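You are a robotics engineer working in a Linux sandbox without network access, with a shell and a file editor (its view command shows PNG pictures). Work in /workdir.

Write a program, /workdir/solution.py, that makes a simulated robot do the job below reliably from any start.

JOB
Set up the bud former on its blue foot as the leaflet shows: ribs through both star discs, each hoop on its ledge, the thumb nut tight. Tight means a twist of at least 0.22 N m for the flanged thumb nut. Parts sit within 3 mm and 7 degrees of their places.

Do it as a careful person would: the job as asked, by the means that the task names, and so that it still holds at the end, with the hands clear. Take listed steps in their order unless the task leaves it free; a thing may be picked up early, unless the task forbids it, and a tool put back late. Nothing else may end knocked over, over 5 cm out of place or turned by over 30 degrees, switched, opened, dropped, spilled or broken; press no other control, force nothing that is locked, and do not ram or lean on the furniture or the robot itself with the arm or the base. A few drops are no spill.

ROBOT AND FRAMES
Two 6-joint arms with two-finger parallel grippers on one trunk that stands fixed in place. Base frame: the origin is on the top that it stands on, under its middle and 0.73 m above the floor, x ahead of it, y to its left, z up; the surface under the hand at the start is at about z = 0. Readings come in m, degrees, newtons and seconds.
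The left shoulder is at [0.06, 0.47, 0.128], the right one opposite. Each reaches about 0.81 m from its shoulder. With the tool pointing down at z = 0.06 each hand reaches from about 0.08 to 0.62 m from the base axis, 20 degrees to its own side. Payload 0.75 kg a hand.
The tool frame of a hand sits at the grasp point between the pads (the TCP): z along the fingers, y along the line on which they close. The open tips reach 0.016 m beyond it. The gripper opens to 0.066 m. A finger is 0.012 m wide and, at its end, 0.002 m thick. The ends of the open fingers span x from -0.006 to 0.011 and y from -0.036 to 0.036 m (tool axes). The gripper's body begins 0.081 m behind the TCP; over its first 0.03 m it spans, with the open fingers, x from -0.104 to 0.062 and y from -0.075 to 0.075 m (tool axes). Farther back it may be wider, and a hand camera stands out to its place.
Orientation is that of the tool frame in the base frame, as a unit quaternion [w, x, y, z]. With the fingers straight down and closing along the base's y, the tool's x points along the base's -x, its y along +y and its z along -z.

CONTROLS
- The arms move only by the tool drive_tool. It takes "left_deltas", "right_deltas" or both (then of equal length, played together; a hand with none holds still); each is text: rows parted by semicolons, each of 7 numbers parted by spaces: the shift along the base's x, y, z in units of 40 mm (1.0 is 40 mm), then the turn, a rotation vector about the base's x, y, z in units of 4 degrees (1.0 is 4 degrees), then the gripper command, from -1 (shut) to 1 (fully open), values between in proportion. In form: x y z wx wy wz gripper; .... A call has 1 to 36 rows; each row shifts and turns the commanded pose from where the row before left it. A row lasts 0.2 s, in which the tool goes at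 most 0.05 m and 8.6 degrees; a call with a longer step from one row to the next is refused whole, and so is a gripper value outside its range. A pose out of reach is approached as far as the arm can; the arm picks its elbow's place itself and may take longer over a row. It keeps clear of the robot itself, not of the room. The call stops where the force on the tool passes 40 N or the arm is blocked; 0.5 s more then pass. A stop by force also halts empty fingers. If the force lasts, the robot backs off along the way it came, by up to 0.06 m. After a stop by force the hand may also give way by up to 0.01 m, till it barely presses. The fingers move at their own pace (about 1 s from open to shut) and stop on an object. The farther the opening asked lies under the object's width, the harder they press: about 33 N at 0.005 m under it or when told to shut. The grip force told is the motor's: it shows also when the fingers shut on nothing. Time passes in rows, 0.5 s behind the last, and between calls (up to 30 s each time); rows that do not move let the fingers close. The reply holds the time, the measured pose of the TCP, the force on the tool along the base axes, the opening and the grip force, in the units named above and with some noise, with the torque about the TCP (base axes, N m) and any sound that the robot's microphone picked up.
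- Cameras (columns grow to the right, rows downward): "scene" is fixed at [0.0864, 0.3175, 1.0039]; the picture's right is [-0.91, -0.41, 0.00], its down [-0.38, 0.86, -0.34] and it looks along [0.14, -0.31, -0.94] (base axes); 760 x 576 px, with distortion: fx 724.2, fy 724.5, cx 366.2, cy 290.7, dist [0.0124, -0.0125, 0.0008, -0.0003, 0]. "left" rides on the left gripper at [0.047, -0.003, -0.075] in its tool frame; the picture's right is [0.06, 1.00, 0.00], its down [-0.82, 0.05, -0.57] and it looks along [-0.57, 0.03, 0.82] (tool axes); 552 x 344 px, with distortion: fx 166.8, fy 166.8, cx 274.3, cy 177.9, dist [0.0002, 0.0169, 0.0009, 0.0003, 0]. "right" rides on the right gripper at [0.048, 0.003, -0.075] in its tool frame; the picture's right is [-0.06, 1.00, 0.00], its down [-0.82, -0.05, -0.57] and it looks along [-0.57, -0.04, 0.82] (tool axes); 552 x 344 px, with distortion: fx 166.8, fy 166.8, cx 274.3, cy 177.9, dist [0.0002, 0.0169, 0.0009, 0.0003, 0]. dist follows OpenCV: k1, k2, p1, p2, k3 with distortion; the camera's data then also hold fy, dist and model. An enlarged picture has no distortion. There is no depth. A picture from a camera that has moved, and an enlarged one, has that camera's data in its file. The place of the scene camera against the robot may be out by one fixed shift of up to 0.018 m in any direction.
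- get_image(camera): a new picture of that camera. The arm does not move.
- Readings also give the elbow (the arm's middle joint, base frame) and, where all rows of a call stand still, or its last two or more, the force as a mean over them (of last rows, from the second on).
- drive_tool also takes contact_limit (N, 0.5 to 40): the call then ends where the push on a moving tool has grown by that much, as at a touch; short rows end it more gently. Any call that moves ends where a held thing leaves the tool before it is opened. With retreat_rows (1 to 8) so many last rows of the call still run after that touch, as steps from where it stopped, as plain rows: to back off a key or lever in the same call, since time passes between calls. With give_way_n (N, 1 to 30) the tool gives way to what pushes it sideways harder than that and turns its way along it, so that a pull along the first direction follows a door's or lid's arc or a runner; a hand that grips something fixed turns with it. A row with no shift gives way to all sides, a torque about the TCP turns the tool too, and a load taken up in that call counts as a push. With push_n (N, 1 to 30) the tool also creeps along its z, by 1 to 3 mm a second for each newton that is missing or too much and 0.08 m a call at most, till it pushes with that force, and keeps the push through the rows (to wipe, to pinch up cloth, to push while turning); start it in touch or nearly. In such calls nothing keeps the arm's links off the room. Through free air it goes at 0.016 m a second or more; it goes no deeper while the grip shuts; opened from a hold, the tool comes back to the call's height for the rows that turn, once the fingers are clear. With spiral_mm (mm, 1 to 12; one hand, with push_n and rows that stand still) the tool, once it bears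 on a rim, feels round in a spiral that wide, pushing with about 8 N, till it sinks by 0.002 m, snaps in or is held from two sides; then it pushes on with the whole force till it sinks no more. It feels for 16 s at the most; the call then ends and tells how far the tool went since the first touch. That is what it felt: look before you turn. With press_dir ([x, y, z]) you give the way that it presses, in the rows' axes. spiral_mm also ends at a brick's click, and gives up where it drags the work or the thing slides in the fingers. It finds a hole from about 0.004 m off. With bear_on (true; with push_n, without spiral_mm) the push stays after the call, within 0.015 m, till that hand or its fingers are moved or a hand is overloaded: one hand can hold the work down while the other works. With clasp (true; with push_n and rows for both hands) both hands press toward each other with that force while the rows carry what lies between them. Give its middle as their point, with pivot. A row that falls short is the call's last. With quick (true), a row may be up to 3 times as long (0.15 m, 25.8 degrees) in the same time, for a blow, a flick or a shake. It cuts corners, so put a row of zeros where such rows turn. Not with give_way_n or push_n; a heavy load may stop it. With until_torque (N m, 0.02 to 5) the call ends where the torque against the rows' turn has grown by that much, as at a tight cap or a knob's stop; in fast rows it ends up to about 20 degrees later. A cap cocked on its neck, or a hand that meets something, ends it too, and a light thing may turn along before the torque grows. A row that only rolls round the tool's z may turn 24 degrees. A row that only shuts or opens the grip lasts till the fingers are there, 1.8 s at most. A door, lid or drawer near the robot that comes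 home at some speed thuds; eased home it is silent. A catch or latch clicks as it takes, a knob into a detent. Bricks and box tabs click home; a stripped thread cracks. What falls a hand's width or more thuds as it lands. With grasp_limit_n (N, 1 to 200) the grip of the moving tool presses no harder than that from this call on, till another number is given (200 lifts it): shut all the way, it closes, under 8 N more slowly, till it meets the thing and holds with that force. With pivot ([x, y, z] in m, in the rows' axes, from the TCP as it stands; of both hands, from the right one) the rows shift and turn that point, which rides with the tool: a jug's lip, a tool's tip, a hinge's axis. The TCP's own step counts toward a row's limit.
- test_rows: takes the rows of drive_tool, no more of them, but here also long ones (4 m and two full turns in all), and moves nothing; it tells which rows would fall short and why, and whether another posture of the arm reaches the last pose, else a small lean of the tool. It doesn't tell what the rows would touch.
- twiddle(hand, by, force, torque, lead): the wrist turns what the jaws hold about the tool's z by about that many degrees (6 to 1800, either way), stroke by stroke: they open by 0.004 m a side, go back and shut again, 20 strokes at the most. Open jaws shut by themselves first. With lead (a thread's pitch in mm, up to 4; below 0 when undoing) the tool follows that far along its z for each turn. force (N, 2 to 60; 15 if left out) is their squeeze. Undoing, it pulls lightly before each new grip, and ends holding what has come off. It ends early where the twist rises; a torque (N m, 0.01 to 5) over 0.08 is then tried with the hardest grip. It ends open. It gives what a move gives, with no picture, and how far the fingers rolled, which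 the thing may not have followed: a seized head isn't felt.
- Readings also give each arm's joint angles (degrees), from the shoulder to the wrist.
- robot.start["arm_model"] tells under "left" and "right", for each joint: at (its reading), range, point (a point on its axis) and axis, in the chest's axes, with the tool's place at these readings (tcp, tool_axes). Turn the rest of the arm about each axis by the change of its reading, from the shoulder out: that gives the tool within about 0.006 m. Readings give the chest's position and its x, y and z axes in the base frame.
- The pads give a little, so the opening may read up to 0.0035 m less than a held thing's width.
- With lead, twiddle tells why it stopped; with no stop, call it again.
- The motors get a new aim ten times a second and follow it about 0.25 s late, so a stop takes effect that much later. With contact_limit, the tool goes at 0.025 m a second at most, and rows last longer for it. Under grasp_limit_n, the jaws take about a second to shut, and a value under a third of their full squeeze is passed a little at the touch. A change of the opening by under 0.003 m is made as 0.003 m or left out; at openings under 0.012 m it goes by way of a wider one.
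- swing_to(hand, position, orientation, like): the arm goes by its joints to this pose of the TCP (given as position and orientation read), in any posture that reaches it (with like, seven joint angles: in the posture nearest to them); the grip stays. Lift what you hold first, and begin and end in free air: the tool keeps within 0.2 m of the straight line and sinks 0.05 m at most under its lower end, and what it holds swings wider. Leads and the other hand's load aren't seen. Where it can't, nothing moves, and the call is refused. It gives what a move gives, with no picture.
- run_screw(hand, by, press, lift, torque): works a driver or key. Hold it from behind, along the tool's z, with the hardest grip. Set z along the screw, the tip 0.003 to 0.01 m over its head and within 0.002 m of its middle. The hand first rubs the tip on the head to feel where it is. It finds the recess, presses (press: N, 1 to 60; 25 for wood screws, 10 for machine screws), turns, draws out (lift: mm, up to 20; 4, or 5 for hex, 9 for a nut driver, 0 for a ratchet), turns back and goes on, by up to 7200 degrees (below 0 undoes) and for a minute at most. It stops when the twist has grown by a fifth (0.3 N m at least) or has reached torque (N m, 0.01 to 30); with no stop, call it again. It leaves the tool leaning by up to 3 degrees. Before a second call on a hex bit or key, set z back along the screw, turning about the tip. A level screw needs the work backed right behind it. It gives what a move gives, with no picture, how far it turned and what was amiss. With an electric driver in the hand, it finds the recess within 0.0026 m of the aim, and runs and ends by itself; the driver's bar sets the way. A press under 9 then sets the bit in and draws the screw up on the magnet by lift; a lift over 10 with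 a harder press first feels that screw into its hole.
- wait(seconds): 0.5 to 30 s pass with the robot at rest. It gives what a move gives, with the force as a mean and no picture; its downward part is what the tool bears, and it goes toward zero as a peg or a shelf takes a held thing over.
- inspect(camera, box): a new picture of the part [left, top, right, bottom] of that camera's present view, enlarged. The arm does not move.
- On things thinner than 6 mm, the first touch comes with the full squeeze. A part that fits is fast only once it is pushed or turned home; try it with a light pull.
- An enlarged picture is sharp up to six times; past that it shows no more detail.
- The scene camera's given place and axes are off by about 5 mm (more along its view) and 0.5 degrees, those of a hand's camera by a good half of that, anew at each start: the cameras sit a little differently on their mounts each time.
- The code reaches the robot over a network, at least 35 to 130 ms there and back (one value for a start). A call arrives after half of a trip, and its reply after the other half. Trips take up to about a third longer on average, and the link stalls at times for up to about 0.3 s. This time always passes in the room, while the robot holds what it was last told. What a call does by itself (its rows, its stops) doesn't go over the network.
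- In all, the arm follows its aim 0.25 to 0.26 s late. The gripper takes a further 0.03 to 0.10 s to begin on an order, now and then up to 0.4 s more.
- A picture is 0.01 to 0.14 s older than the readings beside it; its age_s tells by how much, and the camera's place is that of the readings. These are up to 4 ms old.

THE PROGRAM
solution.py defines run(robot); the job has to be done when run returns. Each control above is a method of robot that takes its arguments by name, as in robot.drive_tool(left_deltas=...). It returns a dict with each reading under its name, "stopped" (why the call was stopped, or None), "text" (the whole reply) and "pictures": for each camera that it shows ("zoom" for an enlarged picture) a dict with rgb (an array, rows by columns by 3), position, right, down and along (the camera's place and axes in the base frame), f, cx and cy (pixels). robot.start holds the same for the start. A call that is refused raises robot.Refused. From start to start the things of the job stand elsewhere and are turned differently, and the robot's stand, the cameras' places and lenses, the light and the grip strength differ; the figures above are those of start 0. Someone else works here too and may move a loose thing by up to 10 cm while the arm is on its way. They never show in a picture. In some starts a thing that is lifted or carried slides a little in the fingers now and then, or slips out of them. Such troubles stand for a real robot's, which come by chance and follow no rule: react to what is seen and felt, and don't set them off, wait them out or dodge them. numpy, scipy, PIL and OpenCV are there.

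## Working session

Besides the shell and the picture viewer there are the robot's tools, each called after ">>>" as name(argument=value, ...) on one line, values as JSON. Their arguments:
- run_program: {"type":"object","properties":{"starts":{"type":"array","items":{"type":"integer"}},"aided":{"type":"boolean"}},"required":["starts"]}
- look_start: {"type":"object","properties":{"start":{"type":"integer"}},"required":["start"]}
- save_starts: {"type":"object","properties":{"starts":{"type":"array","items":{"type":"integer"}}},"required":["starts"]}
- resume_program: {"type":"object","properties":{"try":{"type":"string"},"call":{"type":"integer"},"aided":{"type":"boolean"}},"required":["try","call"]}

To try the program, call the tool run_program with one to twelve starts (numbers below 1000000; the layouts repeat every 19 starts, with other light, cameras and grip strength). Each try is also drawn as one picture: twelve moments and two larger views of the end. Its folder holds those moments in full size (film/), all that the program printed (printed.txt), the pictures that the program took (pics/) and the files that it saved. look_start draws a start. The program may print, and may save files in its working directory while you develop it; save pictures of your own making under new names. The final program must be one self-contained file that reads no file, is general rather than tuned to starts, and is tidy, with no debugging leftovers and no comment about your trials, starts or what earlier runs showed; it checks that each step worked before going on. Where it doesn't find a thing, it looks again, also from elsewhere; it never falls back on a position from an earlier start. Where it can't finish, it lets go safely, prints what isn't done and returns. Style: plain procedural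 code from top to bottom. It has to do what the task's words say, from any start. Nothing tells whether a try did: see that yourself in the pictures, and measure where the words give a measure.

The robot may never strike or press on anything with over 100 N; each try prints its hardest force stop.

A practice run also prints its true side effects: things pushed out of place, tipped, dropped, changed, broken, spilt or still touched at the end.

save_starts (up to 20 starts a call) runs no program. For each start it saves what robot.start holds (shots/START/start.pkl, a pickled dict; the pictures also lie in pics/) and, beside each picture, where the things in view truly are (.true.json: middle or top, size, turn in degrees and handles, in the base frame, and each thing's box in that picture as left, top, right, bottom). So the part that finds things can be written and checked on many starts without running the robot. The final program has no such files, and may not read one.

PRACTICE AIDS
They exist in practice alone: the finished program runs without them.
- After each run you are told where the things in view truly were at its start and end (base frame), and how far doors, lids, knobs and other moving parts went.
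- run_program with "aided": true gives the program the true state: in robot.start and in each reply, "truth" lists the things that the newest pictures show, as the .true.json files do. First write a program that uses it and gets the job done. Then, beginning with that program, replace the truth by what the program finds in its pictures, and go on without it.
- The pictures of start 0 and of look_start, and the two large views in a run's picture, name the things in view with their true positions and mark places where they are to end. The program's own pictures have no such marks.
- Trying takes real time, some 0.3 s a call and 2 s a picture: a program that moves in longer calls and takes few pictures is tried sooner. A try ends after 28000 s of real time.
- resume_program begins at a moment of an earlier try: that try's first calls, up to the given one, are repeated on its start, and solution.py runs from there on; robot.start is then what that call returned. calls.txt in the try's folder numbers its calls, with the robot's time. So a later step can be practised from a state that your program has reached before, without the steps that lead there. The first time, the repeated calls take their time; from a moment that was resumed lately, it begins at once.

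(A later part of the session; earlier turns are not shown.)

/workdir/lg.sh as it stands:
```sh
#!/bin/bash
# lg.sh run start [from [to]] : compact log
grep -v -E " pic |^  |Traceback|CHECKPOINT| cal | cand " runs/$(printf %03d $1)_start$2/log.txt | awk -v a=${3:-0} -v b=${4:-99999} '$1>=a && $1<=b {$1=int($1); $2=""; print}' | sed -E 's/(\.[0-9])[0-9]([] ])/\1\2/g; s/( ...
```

>>> run_program(starts=[136,142,143,149,151,140,146,145])

```text
start 136: the program ran to its end; ended at 1910 s after 790 calls; force stops 0; side effects: none; picture: runs/029_start136/film.png
truly, at the start (base frame, m): plywood rib middle [0.12, 0.088, 0.082], turned -82.0 degrees; plywood rib middle [0.156, 0.094, 0.082], turned -82.0 degrees; plywood rib middle [0.192, 0.099, 0.082], turned -82.0 degrees; plywood rib middle [0.227, 0.104, 0.082], turned -82.0 degrees; plywood rib middle [0.263, 0.109, 0.082], turned -82.0 degrees; plywood rib middle [0.299, 0.114, 0.082], turned -82.0 degrees; plywood rib middle [0.334, 0.12, 0.082], turned -82.0 degrees; plywood rib middle [0.37, 0.125, 0.082], turned -82.0 degrees; short sleeve middle [0.528, -0.013, 0.018], turned -43.0 degrees; wide star disc middle [0.317, 0.247, 0.028], turned -175.0 degrees; long sleeve middle [0.238, 0.325, 0.026], turned -77.0 degrees; narrow star disc middle [0.521, 0.265, 0.028], turned -175.0 degrees; large former hoop middle [0.334, -0.205, 0.03], turned -177.0 degrees; middle former hoop middle [0.492, -0.197, 0.03], turned -177.0 degrees; small former hoop middle [0.334, -0.205, 0.03], turned -177.0 degrees; flanged thumb nut middle [0.191, -0.149, 0.01], turned -19.0 degrees
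truly, at the end (base frame, m): plywood rib middle [0.324, -0.03, 0.086], turned 179.0 degrees; plywood rib middle [0.338, 0.002, 0.086], turned 135.0 degrees; plywood rib middle [0.337, -0.063, 0.086], turned -136.0 degrees; plywood rib middle [0.37, 0.015, 0.086], turned 89.0 degrees; plywood rib middle [0.369, -0.077, 0.086], turned -91.0 degrees; plywood rib middle [0.403, 0.002, 0.086], turned 44.0 degrees; plywood rib middle [0.402, -0.064, 0.086], turned -46.0 degrees; plywood rib middle [0.416, -0.031, 0.086], turned -1.0 degrees; wide star disc middle [0.37, -0.03, 0.056], turned -1.0 degrees; long sleeve middle [0.37, -0.031, 0.086], turned 57.0 degrees; narrow star disc middle [0.37, -0.03, 0.116], turned 179.0 degrees; large former hoop middle [0.37, -0.031, 0.074], turned -61.0 degrees; middle former hoop middle [0.37, -0.031, 0.108], turned -111.0 degrees; small former hoop middle [0.37, -0.031, 0.138], turned -156.0 degrees; flanged thumb nut middle [0.37, -0.03, 0.166], turned 11.0 degrees; pink petal middle [0.36, -0.495, 0.057], turned 0.0 degrees
Mishap: the short sleeve is not where it was
Mishap: the small hoop is not where it was
The bud former is set up and its nut is tight.

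start 142: the program ran to its end; ended at 1739 s after 725 calls; force stops 0; side effects: none; picture: runs/029_start142/film.png
truly, at the start (base frame, m): plywood rib middle [0.164, 0.12, 0.082], turned -95.0 degrees; plywood rib middle [0.2, 0.117, 0.082], turned -95.0 degrees; plywood rib middle [0.235, 0.113, 0.082], turned -95.0 degrees; plywood rib middle [0.271, 0.11, 0.082], turned -95.0 degrees; plywood rib middle [0.307, 0.107, 0.082], turned -95.0 degrees; plywood rib middle [0.343, 0.104, 0.082], turned -95.0 degrees; plywood rib middle [0.379, 0.101, 0.082], turned -95.0 degrees; plywood rib middle [0.415, 0.098, 0.082], turned -95.0 degrees; short sleeve middle [0.476, 0.32, 0.018], turned -88.0 degrees; wide star disc middle [0.271, 0.234, 0.028], turned -176.0 degrees; long sleeve middle [0.24, 0.331, 0.026], turned 54.0 degrees; narrow star disc middle [0.475, 0.247, 0.028], turned -176.0 degrees; large former hoop middle [0.196, -0.208, 0.03], turned 171.0 degrees; middle former hoop middle [0.352, -0.233, 0.03], turned 171.0 degrees; small former hoop middle [0.196, -0.208, 0.03], turned 171.0 degrees; flanged thumb nut middle [0.508, -0.112, 0.01], turned -137.0 degrees
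truly, at the end (base frame, m): plywood rib middle [0.338, 0.002, 0.086], turned 134.0 degrees; plywood rib middle [0.337, -0.063, 0.086], turned -135.0 degrees; plywood rib middle [0.371, 0.015, 0.086], turned 89.0 degrees; plywood rib middle [0.403, 0.002, 0.086], turned 44.0 degrees; plywood rib middle [0.324, -0.03, 0.086], turned 179.0 degrees; plywood rib middle [0.37, -0.077, 0.086], turned -91.0 degrees; plywood rib middle [0.403, -0.064, 0.086], turned -46.0 degrees; plywood rib middle [0.416, -0.031, 0.086], turned -1.0 degrees; short sleeve middle [0.37, -0.03, 0.034], turned 14.0 degrees; wide star disc middle [0.37, -0.03, 0.056], turned -1.0 degrees; long sleeve middle [0.37, -0.03, 0.086], turned -164.0 degrees; narrow star disc middle [0.37, -0.03, 0.116], turned 179.0 degrees; large former hoop middle [0.37, -0.031, 0.074], turned -52.0 degrees; middle former hoop middle [0.37, -0.031, 0.108], turned 67.0 degrees; small former hoop middle [0.37, -0.031, 0.138], turned -68.0 degrees; flanged thumb nut middle [0.37, -0.03, 0.166], turned -78.0 degrees
The bud former is set up and its nut is tight.

start 143: the program ran to its end; ended at 1782 s after 755 calls; force stops 0; side effects: none; picture: runs/029_start143/film.png
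truly, at the start (base frame, m): plywood rib middle [0.284, 0.158, 0.082], turned -92.0 degrees; plywood rib middle [0.32, 0.157, 0.082], turned -92.0 degrees; plywood rib middle [0.356, 0.155, 0.082], turned -92.0 degrees; plywood rib middle [0.392, 0.154, 0.082], turned -92.0 degrees; plywood rib middle [0.428, 0.153, 0.082], turned -92.0 degrees; plywood rib middle [0.464, 0.151, 0.082], turned -92.0 degrees; plywood rib middle [0.5, 0.15, 0.082], turned -92.0 degrees; plywood rib middle [0.536, 0.149, 0.082], turned -92.0 degrees; short sleeve middle [0.39, 0.364, 0.018], turned 94.0 degrees; wide star disc middle [0.29, 0.318, 0.028], turned 177.0 degrees; long sleeve middle [0.227, 0.107, 0.026], turned -56.0 degrees; narrow star disc middle [0.495, 0.307, 0.028], turned 177.0 degrees; large former hoop middle [0.32, -0.175, 0.03], turned -177.0 degrees; middle former hoop middle [0.478, -0.166, 0.03], turned -177.0 degrees; small former hoop middle [0.32, -0.175, 0.03], turned -177.0 degrees; former foot middle [0.37, 0.02, 0.086], turned -90.0 degrees
truly, at the end (base frame, m): plywood rib middle [0.336, -0.011, 0.086], turned -136.0 degrees; plywood rib middle [0.401, -0.013, 0.086], turned -46.0 degrees; plywood rib middle [0.371, 0.066, 0.086], turned 89.0 degrees; plywood rib middle [0.324, 0.022, 0.086], turned 179.0 degrees; plywood rib middle [0.338, 0.054, 0.086], turned 134.0 degrees; plywood rib middle [0.403, 0.052, 0.086], turned 44.0 degrees; plywood rib middle [0.368, -0.026, 0.086], turned -91.0 degrees; plywood rib middle [0.415, 0.019, 0.086], turned -1.0 degrees; short sleeve middle [0.37, 0.02, 0.034], turned -167.0 degrees; wide star disc middle [0.37, 0.02, 0.056], turned -2.0 degrees; narrow star disc middle [0.37, 0.02, 0.116],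 turned 176.0 degrees; large former hoop middle [0.37, 0.02, 0.074], turned 108.0 degrees; middle former hoop middle [0.37, 0.02, 0.108], turned -122.0 degrees; small former hoop middle [0.369, 0.02, 0.138], turned -114.0 degrees; flanged thumb nut middle [0.37, 0.02, 0.166], turned 119.0 degrees; pink petal middle [0.36, -0.445, 0.057], turned 0.0 degrees
The bud former is set up and its nut is tight.

start 149: the program ran to its end; ended at 1646 s after 748 calls; force stops 0; side effects: none; picture: runs/029_start149/film.png
truly, at the start (base frame, m): plywood rib middle [0.243, 0.104, 0.082], turned -89.0 degrees; plywood rib middle [0.279, 0.105, 0.082], turned -89.0 degrees; plywood rib middle [0.315, 0.105, 0.082], turned -89.0 degrees; plywood rib middle [0.351, 0.106, 0.082], turned -89.0 degrees; plywood rib middle [0.387, 0.107, 0.082], turned -89.0 degrees; plywood rib middle [0.423, 0.107, 0.082], turned -89.0 degrees; plywood rib middle [0.459, 0.108, 0.082], turned -89.0 degrees; plywood rib middle [0.495, 0.108, 0.082], turned -89.0 degrees; short sleeve middle [0.213, 0.044, 0.018], turned 119.0 degrees; wide star disc middle [0.251, 0.238, 0.028], turned -179.0 degrees; narrow star disc middle [0.456, 0.243, 0.028], turned -179.0 degrees; large former hoop middle [0.259, -0.232, 0.03], turned -175.0 degrees; middle former hoop middle [0.417, -0.217, 0.03], turned -175.0 degrees; small former hoop middle [0.259, -0.232, 0.03], turned -175.0 degrees; flanged thumb nut middle [0.185, -0.063, 0.01], turned 18.0 degrees; peg board middle [0.356, 0.24, 0.017], turned -89.0 degrees
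truly, at the end (base frame, m): plywood rib middle [0.096, 0.163, 0.003], turned -126.0 degrees; plywood rib middle [0.339, -0.061, 0.086], turned -137.0 degrees; plywood rib middle [0.371, -0.076, 0.086], turned -93.0 degrees; plywood rib middle [0.342, 0.004, 0.086], turned 132.0 degrees; plywood rib middle [0.327, -0.028, 0.086], turned 177.0 degrees; plywood rib middle [0.375, 0.016, 0.086], turned 87.0 degrees; plywood rib middle [0.404, -0.064, 0.086], turned -47.0 degrees; plywood rib middle [0.419, -0.032, 0.086], turned -2.0 degrees; wide star disc middle [0.373, -0.03, 0.056], turned -2.0 degrees; long sleeve middle [0.373, -0.03, 0.086], turned 42.0 degrees; narrow star disc middle [0.373, -0.03, 0.116], turned 177.0 degrees; large former hoop middle [0.259, -0.232, 0.03], turned -175.0 degrees; middle former hoop middle [0.417, -0.217, 0.03], turned -175.0 degrees; small former hoop middle [0.259, -0.232, 0.03], turned -175.0 degrees; flanged thumb nut middle [0.185, -0.063, 0.01], turned 18.0 degrees; former foot middle [0.373, -0.03, 0.086], turned -92.0 degrees
Mishap: no hand can set the rib
Mishap: no hand can set the rib
Mishap: no hand can set the rib
Mishap: no hand can take the rib 1
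Mishap: no hand can take the rib 1
Mishap: no hand can take the rib 1
Mishap: no hand can take the rib 1
    find_foot(hand)
    ~~~~~~~~~^^^^^^
  File "solution.py", line 1140, in find_foot
    log("refoot", share, gap(F, T))
    ~~~^^^^^^^^^^^^^^^^^^^^^^^^^^^^
  File "solution.py", line 2034, in log
    raise RuntimeError("limit")
RuntimeError: limit

start 151: the program ran to its end; ended at 1669 s after 781 calls; force stops 1, the hardest at 51 N; side effects: none; picture: runs/029_start151/film.png
truly, at the start (base frame, m): plywood rib middle [0.265, 0.136, 0.082], turned -91.0 degrees; plywood rib middle [0.301, 0.136, 0.082], turned -91.0 degrees; plywood rib middle [0.337, 0.135, 0.082], turned -91.0 degrees; plywood rib middle [0.373, 0.135, 0.082], turned -91.0 degrees; plywood rib middle [0.409, 0.134, 0.082], turned -91.0 degrees; plywood rib middle [0.445, 0.133, 0.082], turned -91.0 degrees; plywood rib middle [0.481, 0.133, 0.082], turned -91.0 degrees; plywood rib middle [0.517, 0.132, 0.082], turned -91.0 degrees; short sleeve middle [0.485, 0.339, 0.018], turned -45.0 degrees; wide star disc middle [0.181, 0.254, 0.028], turned 178.0 degrees; long sleeve middle [0.473, -0.019, 0.026], turned 96.0 degrees; narrow star disc middle [0.386, 0.247, 0.028], turned 178.0 degrees; large former hoop middle [0.292, -0.218, 0.03], turned 179.0 degrees; middle former hoop middle [0.45, -0.222, 0.03], turned 179.0 degrees; small former hoop middle [0.292, -0.218, 0.03], turned 179.0 degrees; flanged thumb nut middle [0.505, 0.057, 0.01], turned -95.0 degrees
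truly, at the end (base frame, m): plywood rib middle [0.34, 0.0, 0.086], turned 135.0 degrees; plywood rib middle [0.373, -0.078, 0.086], turned -90.0 degrees; plywood rib middle [0.373, 0.015, 0.086], turned 89.0 degrees; plywood rib middle [0.367, 0.128, 0.082], turned -90.0 degrees; plywood rib middle [0.406, -0.064, 0.086], turned -46.0 degrees; plywood rib middle [0.419, -0.032, 0.086], turned -1.0 degrees; plywood rib middle [0.327, -0.032, 0.086], turned 179.0 degrees; plywood rib middle [0.027, -0.127, 0.003], turned -127.0 degrees; short sleeve middle [0.372, -0.032, 0.034], turned 45.0 degrees; wide star disc middle [0.373, -0.032, 0.056], turned 90.0 degrees; long sleeve middle [0.373, -0.032, 0.086], turned 105.0 degrees; narrow star disc middle [0.373, -0.032, 0.116], turned -88.0 degrees; large former hoop middle [0.292, -0.218, 0.03], turned 179.0 degrees; middle former hoop middle [0.45, -0.222, 0.03], turned 179.0 degrees; small former hoop middle [0.292, -0.218, 0.03], turned 179.0 degrees; flanged thumb nut middle [0.505, 0.057, 0.01], turned -95.0 degrees
Mishap: the rib does not go into the wide disc
Mishap: the left arm does not reach that far
Mishap: the rib 8 is not where it was
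Mishap: the rib does not go into the wide disc
Mishap: the rib 4 is not where it was
Mishap: the rib 1 is not in its place
Mishap: the left hand was stopped: stopped in row 9 (left hand): the force on the tool passed its limit at 51 N (the readings are from after the stop); the commanded pose is now the measured one
    find_foot(hand)
    ~~~~~~~~~^^^^^^
  File "solution.py", line 1140, in find_foot
    log("refoot", share, gap(F, T))
    ~~~^^^^^^^^^^^^^^^^^^^^^^^^^^^^
  File "solution.py", line 2034, in log
    raise RuntimeError("limit")
RuntimeError: limit

start 140: the program ran to its end; ended at 1694 s after 716 calls; force stops 0; side effects: none; picture: runs/029_start140/film.png
truly, at the start (base frame, m): plywood rib middle [0.227, 0.096, 0.082], turned -81.0 degrees; plywood rib middle [0.263, 0.102, 0.082], turned -81.0 degrees; plywood rib middle [0.298, 0.107, 0.082], turned -81.0 degrees; plywood rib middle [0.334, 0.112, 0.082], turned -81.0 degrees; plywood rib middle [0.369, 0.118, 0.082], turned -81.0 degrees; plywood rib middle [0.405, 0.123, 0.082], turned -81.0 degrees; plywood rib middle [0.44, 0.129, 0.082], turned -81.0 degrees; plywood rib middle [0.476, 0.134, 0.082], turned -81.0 degrees; short sleeve middle [0.339, 0.307, 0.012], turned 4.0 degrees; wide star disc middle [0.22, 0.245, 0.028], turned 180.0 degrees; long sleeve middle [0.267, 0.316, 0.026], turned 174.0 degrees; narrow star disc middle [0.425, 0.245, 0.028], turned 180.0 degrees; large former hoop middle [0.147, -0.196, 0.03], turned 179.0 degrees; middle former hoop middle [0.305, -0.199, 0.03], turned 179.0 degrees; small former hoop middle [0.147, -0.196, 0.03], turned 179.0 degrees; flanged thumb nut middle [0.192, -0.056, 0.01], turned -159.0 degrees
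truly, at the end (base frame, m): plywood rib middle [0.274, -0.03, 0.086], turned 179.0 degrees; plywood rib middle [0.287, -0.063, 0.086], turned -135.0 degrees; plywood rib middle [0.288, 0.002, 0.086], turned 134.0 degrees; plywood rib middle [0.319, -0.077, 0.086], turned -91.0 degrees; plywood rib middle [0.32, 0.015, 0.086], turned 88.0 degrees; plywood rib middle [0.353, 0.001, 0.086], turned 43.0 degrees; plywood rib middle [0.352, -0.064, 0.086], turned -46.0 degrees; plywood rib middle [0.366, -0.032, 0.086], turned -1.0 degrees; short sleeve middle [0.32, -0.031, 0.034], turned -10.0 degrees; wide star disc middle [0.32, -0.031, 0.056], turned -1.0 degrees; long sleeve middle [0.32, -0.031, 0.086], turned -33.0 degrees; narrow star disc middle [0.32, -0.031, 0.116], turned 178.0 degrees; large former hoop middle [0.32, -0.032, 0.074], turned -46.0 degrees; middle former hoop middle [0.32, -0.031, 0.108], turned 19.0 degrees; small former hoop middle [0.32, -0.031, 0.138], turned 66.0 degrees; flanged thumb nut middle [0.32, -0.031, 0.166], turned 53.0 degrees
The bud former is set up and its nut is tight.

start 146: the program ran to its end; ended at 1738 s after 721 calls; force stops 0; side effects: none; picture: runs/029_start146/film.png
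truly, at the start (base frame, m): plywood rib middle [0.227, 0.123, 0.082], turned -97.0 degrees; plywood rib middle [0.262, 0.119, 0.082], turned -97.0 degrees; plywood rib middle [0.298, 0.114, 0.082], turned -97.0 degrees; plywood rib middle [0.334, 0.11, 0.082], turned -97.0 degrees; plywood rib middle [0.369, 0.105, 0.082], turned -97.0 degrees; plywood rib middle [0.405, 0.101, 0.082], turned -97.0 degrees; plywood rib middle [0.441, 0.097, 0.082], turned -97.0 degrees; plywood rib middle [0.477, 0.092, 0.082], turned -97.0 degrees; short sleeve middle [0.213, -0.04, 0.018], turned -112.0 degrees; wide star disc middle [0.216, 0.303, 0.028], turned 164.0 degrees; long sleeve middle [0.146, 0.034, 0.026], turned 133.0 degrees; narrow star disc middle [0.414, 0.247, 0.028], turned 164.0 degrees; large former hoop middle [0.201, -0.225, 0.03], turned -175.0 degrees; middle former hoop middle [0.358, -0.211, 0.03], turned -175.0 degrees; small former hoop middle [0.201, -0.225, 0.03], turned -175.0 degrees; flanged thumb nut middle [0.147, 0.148, 0.01], turned -179.0 degrees
truly, at the end (base frame, m): plywood rib middle [0.274, -0.03, 0.086], turned 179.0 degrees; plywood rib middle [0.287, -0.063, 0.086], turned -136.0 degrees; plywood rib middle [0.288, 0.003, 0.086], turned 134.0 degrees; plywood rib middle [0.319, -0.076, 0.086], turned -91.0 degrees; plywood rib middle [0.321, 0.015, 0.086], turned 89.0 degrees; plywood rib middle [0.353, 0.002, 0.086], turned 44.0 degrees; plywood rib middle [0.352, -0.063, 0.086], turned -45.0 degrees; plywood rib middle [0.366, -0.031, 0.086], turned -1.0 degrees; short sleeve middle [0.32, -0.03, 0.034], turned -136.0 degrees; wide star disc middle [0.32, -0.03, 0.056], turned -1.0 degrees; long sleeve middle [0.319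, -0.03, 0.086], turned 80.0 degrees; narrow star disc middle [0.32, -0.03, 0.116], turned 179.0 degrees; large former hoop middle [0.32, -0.031, 0.074], turned -46.0 degrees; middle former hoop middle [0.32, -0.031, 0.108], turned 16.0 degrees; small former hoop middle [0.32, -0.03, 0.138], turned -18.0 degrees; flanged thumb nut middle [0.32, -0.03, 0.166], turned 0.0 degrees
The bud former is set up and its nut is tight.

start 145: the program ran to its end; ended at 1745 s after 743 calls; force stops 0; side effects: none; picture: runs/029_start145/film.png
truly, at the start (base frame, m): plywood rib middle [0.176, 0.2, 0.082], turned -90.0 degrees; plywood rib middle [0.212, 0.2, 0.082], turned -90.0 degrees; plywood rib middle [0.248, 0.2, 0.082], turned -90.0 degrees; plywood rib middle [0.284, 0.201, 0.082], turned -90.0 degrees; plywood rib middle [0.32, 0.201, 0.082], turned -90.0 degrees; plywood rib middle [0.356, 0.201, 0.082], turned -90.0 degrees; plywood rib middle [0.392, 0.201, 0.082], turned -90.0 degrees; plywood rib middle [0.428, 0.202, 0.082], turned -90.0 degrees; short sleeve middle [0.35, 0.413, 0.018], turned 90.0 degrees; wide star disc middle [0.237, 0.325, 0.028], turned -176.0 degrees; long sleeve middle [0.434, 0.44, 0.026], turned 100.0 degrees; narrow star disc middle [0.441, 0.341, 0.028], turned -176.0 degrees; large former hoop middle [0.208, -0.141, 0.03], turned -177.0 degrees; middle former hoop middle [0.365, -0.133, 0.03], turned -177.0 degrees; small former hoop middle [0.208, -0.141, 0.03], turned -177.0 degrees; flanged thumb nut middle [0.074, 0.298, 0.01], turned 180.0 degrees
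truly, at the end (base frame, m): plywood rib middle [0.286, 0.039, 0.086], turned -136.0 degrees; plywood rib middle [0.318, 0.025, 0.086], turned -91.0 degrees; plywood rib middle [0.351, 0.037, 0.086], turned -46.0 degrees; plywood rib middle [0.289, 0.104, 0.086], turned 134.0 degrees; plywood rib middle [0.322, 0.116, 0.086], turned 89.0 degrees; plywood rib middle [0.274, 0.073, 0.086], turned 179.0 degrees; plywood rib middle [0.354, 0.101, 0.086], turned 44.0 degrees; plywood rib middle [0.366, 0.068, 0.086], turned -1.0 degrees; short sleeve middle [0.32, 0.07, 0.034], turned -165.0 degrees; wide star disc middle [0.32, 0.07, 0.056], turned -2.0 degrees; long sleeve middle [0.32, 0.07, 0.086], turned 110.0 degrees; narrow star disc middle [0.32, 0.07, 0.116], turned 175.0 degrees; large former hoop middle [0.32, 0.071, 0.074], turned -122.0 degrees; middle former hoop middle [0.32, 0.071, 0.108], turned 127.0 degrees; small former hoop middle [0.32, 0.07, 0.138], turned 157.0 degrees; flanged thumb nut middle [0.32, 0.07, 0.166], turned 37.0 degrees
Mishap: the nut is not where it was
The bud former is set up and its nut is tight.
```

```bash
cd /workdir; for s in 136 142 143; do echo == $s; ./lg.sh 29 $s | grep -E "PLAN rib|PLACE rib|HANDOVER|PRINT" | awk '{printf "%s | ", $0} /PLACE/{print ""}' | sed -E 's/array//; s/drop 0//' | cut -c1-200; done; echo == 149;  ./lg.sh 29 149 | grep -E "PLAN rib|PLACE rib|HANDOVER|PRINT" | cut -c1-100
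```

```text
== 136
190 PRINT Mishap: the short sleeve is not where it was | 479 PLAN rib 8 5.9 ('left', 6, 50, ([24.48, 0. , 133.0])) | 496 PLACE rib 8 left  0.65 | 
549 PLAN rib 7 4.0 ('right', 6, 30, ([56.83, -0. , 76.1])) | 580 PLACE rib 7 right  -43.27 | 
629 PLAN rib 6 7.7 ('left', 6, 30, ([56.83, -0. , 76.1])) | 667 PLACE rib 6 left  45.79 | 
718 PLAN rib 5 1.1 ('right', 6, 30, ([61.17, 0. , 73.6])) | 743 PLACE rib 5 right  -89.7 | 
790 PLAN rib 4 1.5 ('left', 6, 20, ([60.09, 0. , 74.6])) | 815 PLACE rib 4 left  90.59 | 
880 PLAN rib 3 1.7 ('right', 6, 30, ([56.83, -0. , 76.1])) | 909 PLACE rib 3 right  -134.57 | 
951 PLAN rib 2 2.1 ('left', 6, 30, ([61.17, 0. , 73.6])) | 980 PLACE rib 2 left  135.19 | 
1037 PLAN rib 1 0.5 ('right', 6, 20, ([55.39, -0. , 76.3])) | 1070 PLACE rib 1 right  -179.67 | 
1277 PRINT Mishap: the small hoop is not where it was | 1910 PRINT The bud former is set up and its nut is tight. | 
== 142
420 PLAN rib 8 5.6 ('left', 6, 65, ([22.81, 0. , 131.6])) | 439 PLACE rib 8 left  -0.29 | 
531 PLAN rib 7 4.1 ('right', 6, 30, ([50.83, -0. , 92.1])) | 558 PLACE rib 7 right  -46.04 | 
603 PLAN rib 6 8.2 ('right', 6, 30, ([50.83, -0. , 92.1])) | 630 PLACE rib 6 right  -90.43 | 
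679 PLAN rib 5 7.5 ('right', 6, 30, ([61.17, 0. , 73.6])) | 712 PLACE rib 5 right  179.94 | 
763 PLAN rib 4 6.4 ('left', 6, 30, ([61.17, 0. , 73.6])) | 794 PLACE rib 4 left  44.76 | 
842 PLAN rib 3 1.4 ('left', 6, 20, ([60.09, 0. , 74.6])) | 871 PLACE rib 3 left  90.03 | 
918 PLAN rib 2 1.7 ('right', 6, 30, ([56.83, -0. , 76.1])) | 944 PLACE rib 2 right  -135.5 | 
996 PLAN rib 1 1.2 ('left', 6, 20, ([60.09, 0. , 74.6])) | 1021 PLACE rib 1 left  134.36 | 
1738 PRINT The bud former is set up and its nut is tight. | 
== 143
411 PLAN rib 8 4.5 ('left', 6, 30, ([26.17, 0. , 134.1])) | 428 PLACE rib 8 left  0.59 | 
472 PLAN rib 7 10.1 ('left', 6, 30, ([26.17, 0. , 134.1])) | 499 PLACE rib 7 left  -89.96 | 
564 PLAN rib 6 4.9 ('left', 6, 10, ([52.85, 0. , 91.4])) | 589 PLACE rib 6 left  45.04 | 
644 PLAN rib 5 7.7 ('left', 6, 10, ([26.93, -0. , 134.3])) | 676 PLACE rib 5 left  134.42 | 
734 PLAN rib 4 8.4 ('left', 6, 20, ([49.39, -0. , 92.3])) | 765 PLACE rib 4 left  -179.67 | 
815 PLAN rib 3 8.3 ('left', 6, 20, ([49.39, -0. , 92.3])) | 843 PLACE rib 3 left  90.52 | 
894 PLAN rib 2 8.2 ('right', 6, 50, ([32.52, -0. , 133.0])) | 920 PLACE rib 2 right  -44.96 | 
974 PLAN rib 1 2.5 ('right', 6, 30, ([56.83, -0. , 76.1])) | 1004 PLACE rib 1 right  -135.15 | 
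1781 PRINT The bud former is set up and its nut is tight. | 
== 149
431 PLAN rib 8 5.6 ('left', 6, 65, array([22.81, 0. , 131.6]))
449 PLACE rib 8 left drop 0 -0.44
577 PLAN rib 7 7.4 ('right', 6, 50, array([53.52, -0. , 91.0]))
603 PLACE rib 7 right drop 0 -46.21
654 PLAN rib 6 10.9 ('left', 6, 10, array([52.85, 0. , 91.4]))
679 PLACE rib 6 left drop 0 88.23
729 PLAN rib 5 10.3 ('right', 6, 50, array([32.52, -0. , 133.0]))
758 PLACE rib 5 right drop 0 177.23
803 PLAN rib 4 10.1 ('left', 6, 20, array([49.39, -0. , 92.3]))
834 PLACE rib 4 left drop 0 132.74
887 PLAN rib 3 9.7 ('right', 6, 40, array([31.23, -0. , 133.7]))
915 PLACE rib 3 right drop 0 -92.68
962 PLAN rib 2 7.8 ('right', 6, 30, array([56.83, -0. , 76.1]))
988 PLACE rib 2 right drop 0 -137.47
1035 PLAN rib 1 45.3 ('left', 6, 0, array([30.5, 0. , 134.]))
1077 HANDOVER rib 1 left 32.2 [427.4 -26.3 215.8]
1126 HANDOVER rib 1 right 31.7 [229.4 -26.8 155.8]
1163 HANDOVER rib 1 left 32.2 [404.9 -134.7 206.2]
1209 HANDOVER rib 1 right 31.4 [220.4 -45.4 149.2]
1248 PRINT Mishap: no hand can set the rib
1257 HANDOVER rib 1 left 33.0 [412.1 -182.6 150.0]
1300 HANDOVER rib 1 right 32.5 [318.8 -76.2 151.3]
1336 HANDOVER rib 1 left 31.9 [316.3 -63.1 233.2]
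1375 HANDOVER rib 1 right 32.1 [252.2 -61.0 172.7]
1421 PRINT Mishap: no hand can set the rib
1427 HANDOVER rib 1 left 32.2 [337.6 -151.2 134.9]
1468 HANDOVER rib 1 right 31.7 [236.9 -215.8 127.4]
1507 HANDOVER rib 1 left 33.8 [328.5 -77.2 177.3]
1549 HANDOVER rib 1 right 31.7 [243.5 26.8 135.6]
1581 PRINT Mishap: no hand can set the rib
1629 PLAN rib 1 inf None
1629 PRINT Mishap: no hand can take the rib 1
1637 PLAN rib 1 inf None
1637 PRINT Mishap: no hand can take the rib 1
1640 PLAN rib 1 inf None
1640 PRINT Mishap: no hand can take the rib 1
1642 PLAN rib 1 inf None
1642 PRINT Mishap: no hand can take the rib 1
1645 PRINT find_foot(hand)
```

```bash
cd /workdir && ./lg.sh 29 151 400 | grep -E "PLAN rib|PLACE rib|HANDOVER|PRINT|entered|hop|SET|refoot|BIG|see" | cut -c1-120
```

```text
424 SET narrow disc 0.9 [-0.6 0.5 1.0 0.0 0.1 0.5]
424 PLAN rib 8 5.6 ('left', 6, 65, array([22.81, 0. , 131.6]))
434 see rib 8 0.9 [1.8 -2.2 -0.1 0.1 -0.4 0.0]
437 see rib 8 0.9 [-0.8 0.0 -0.8 0.0 0.2 -0.1]
444 PLACE rib 8 left drop 0 -0.71
489 entered wide disc 0.0 1 0.07
517 entered wide disc 1.5 1 0.42
530 entered wide disc -1.5 1 0.06
540 entered wide disc 3.0 1 0.52
570 entered wide disc -3.0 1 0.98
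573 PRINT Mishap: the rib does not go into the wide disc
580 refoot 0.7 [1.0 -1.0 -0.6 0.1 -0.0 4.7]
580 PLACE rib 8 left drop 0 3.99
621 entered wide disc 0.0 -1 0.3
631 entered wide disc 1.5 -1 -0.44
640 entered wide disc -1.5 -1 7.13
647 entered narrow disc 0.0 -1 -0.27
675 entered narrow disc 1.5 -1 -0.18
687 entered narrow disc -1.5 -1 0.07
716 entered narrow disc 3.0 -1 -0.31
716 PRINT Mishap: the left arm does not reach that far
726 refoot 0.7 [2.1 -0.9 -0.5 0.2 -0.0 -3.7]
726 HANDOVER rib 8 left 31.2 [287.3 12.4 173.1]
750 see rib 8 0.4 [8.5 3.9 0.4 -0.4 -0.5 0.9]
756 PRINT Mishap: the rib 8 is not where it was
773 refoot 0.7 [-0.5 -0.5 -0.6 0.2 -0.0 4.0]
813 PLAN rib 6 5.9 ('left', 6, 65, array([20.69, -0. , 127.1]))
830 see rib 6 0.9 [1.2 1.1 -1.2 -0.1 -0.3 0.0]
834 see rib 6 0.9 [0.1 -0.8 -0.3 -0.1 0.0 -0.1]
841 PLACE rib 6 left drop 0 4.33
892 entered wide disc 0.0 1 0.33
919 entered wide disc 1.5 1 0.85
948 entered wide disc -1.4 1 7.42
963 entered narrow disc -2.1 1 7.95
969 hop 0 0.0 0.0 [0.0 -3.0 5.0]
978 SET rib 6 0.8 [0.1 0.7 0.9 0.9 -0.1 -3.8]
978 PLAN rib 7 11.8 ('left', 6, 0, array([51.5, 0. , 92.]))
994 see rib 7 0.8 [0.8 3.8 6.5 0.7 -0.2 -0.8]
997 see rib 7 0.6 [0.1 -0.3 -0.9 -0.3 0.3 -0.3]
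1008 PLACE rib 7 left drop 0 92.92
1044 entered wide disc 0.0 -1 -5.93
1065 entered wide disc 1.5 -1 -6.1
1091 entered wide disc -1.5 -1 -6.49
1102 entered wide disc 3.0 -1 -6.9
1120 entered wide disc -3.0 -1 -5.94
1124 PRINT Mishap: the rib does not go into the wide disc
1134 refoot 0.7 [0.0 -1.7 -0.1 0.1 -0.0 -4.1]
1134 PLACE rib 7 left drop 0 177.49
1180 entered wide disc 0.0 -1 5.78
1191 entered narrow disc 0.0 -1 5.33
1197 hop 0 0.0 0.0 [0.6 0.1 4.0]
1206 SET rib 7 0.9 [0.3 0.8 0.4 0.4 -0.1 -0.3]
1206 PLAN rib 5 9.2 ('right', 6, 60, array([33.68, -0. , 132.1]))
1224 see rib 5 0.9 [0.1 -1.0 0.8 0.1 0.0 -0.3]
1228 see rib 5 0.9 [0.1 0.2 0.1 0.0 -0.0 -0.3]
1235 PLACE rib 5 right drop 0 -46.25
1261 entered wide disc 0.0 -1 3.85
1268 entered narrow disc 0.0 -1 6.88
1274 hop 0 0.0 0.0 [-1.5 3.3 3.2]
1283 SET rib 5 0.9 [-0.1 -0.6 0.8 -0.9 0.8 -0.3]
1283 PLAN rib 4 8.8 ('left', 6, 20, array([28.39, -0. , 134.3]))
1306 see rib 4 0.4 [-2.7 0.7 0.2 -0.1 -0.1 0.8]
1312 PRINT Mishap: the rib 4 is not where it was
1318 refoot 0.7 [-0.4 1.8 -0.0 0.2 0.0 0.4]
1339 PLAN rib 4 inf None
1339 PLAN rib 3 8.5 ('left', 6, 20, array([54.09, 0. , 90.6]))
1351 see rib 3 0.9 [0.1 -0.2 -0.8 -0.3 0.2 -0.8]
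1354 see rib 3 0.9 [-0.3 -0.0 0.2 0.0 0.0 -0.0]
1361 PLACE rib 3 left drop 0 89.93
1392 entered wide disc 0.0 -1 0.39
1402 entered wide disc 1.5 -1 7.61
1410 entered narrow disc 0.0 -1 7.07
1416 hop 0 0.0 0.0 [-0.3 -1.3 1.3]
1425 SET rib 3 0.8 [1.8 0.3 -0.0 0.1 -0.6 0.7]
1425 PLAN rib 4 inf None
1425 PLAN rib 2 7.4 ('right', 6, 40, array([58.23, -0. , 75.7]))
1444 see rib 2 0.9 [0.4 -0.0 1.3 -0. 0.2 -0.4]
1448 see rib 2 0.9 [-0.4 -0.6 -1.0 -0.2 -0.0 -0.1]
1455 PLACE rib 2 right drop 0 -91.37
1482 entered wide disc 0.0 1 7.12
1496 entered narrow disc 0.0 1 7.88
1502 hop 0 0.0 0.0 [0.1 -0.0 3.3]
1510 SET rib 2 0.9 [0.1 -0.1 0.2 -0.1 -0.0 -0.1]
1510 PLAN rib 4 inf None
1510 PLAN rib 1 6.9 ('left', 6, 20, array([55.39, -0. , 76.3]))
1528 see rib 1 0.9 [-0.2 6.3 0.7 -0.1 0.4 -0.6]
1532 see rib 1 0.9 [0.7 -0.7 -0.4 -0.3 -0.2 -0.1]
1539 PLACE rib 1 left drop 0 133.56
1567 entered wide disc 0.0 1 5.49
1590 entered narrow disc 0.0 1 7.59
1596 hop 0 0.0 0.0 [0.8 -0.0 0.8]
1604 SET rib 1 0.6 [-3.8 -3.0 0.0 -0.4 0.4 -8.9]
1604 SET rib 1 0.6 [-3.6 -3.0 0.0 -0.4 0.4 -8.8]
1604 PRINT Mishap: the rib 1 is not in its place
1619 refoot 0.8 [0.8 -0.5 0.1 0.2 0.0 0.5]
1619 PLAN rib 4 inf None
1619 PLAN rib 1 7.5 ('left', 6, 20, array([55.39, -0. , 76.3]))
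1632 see rib 1 0.6 [8.9 1.8 1.2 0.3 -0.2 1.6]
1654 see rib 1 0.5 [-3.8 -1.4 -1.5 -0.6 0.5 0.9]
1656 PRINT Mishap: the left hand was stopped: stopped in row 9 (left hand): the force on the tool passed its limit at 51
1669 refoot 0.7 [0.5 -1.2 0.2 0.2 0.1 1.3]
1669 PRINT find_foot(hand)
```

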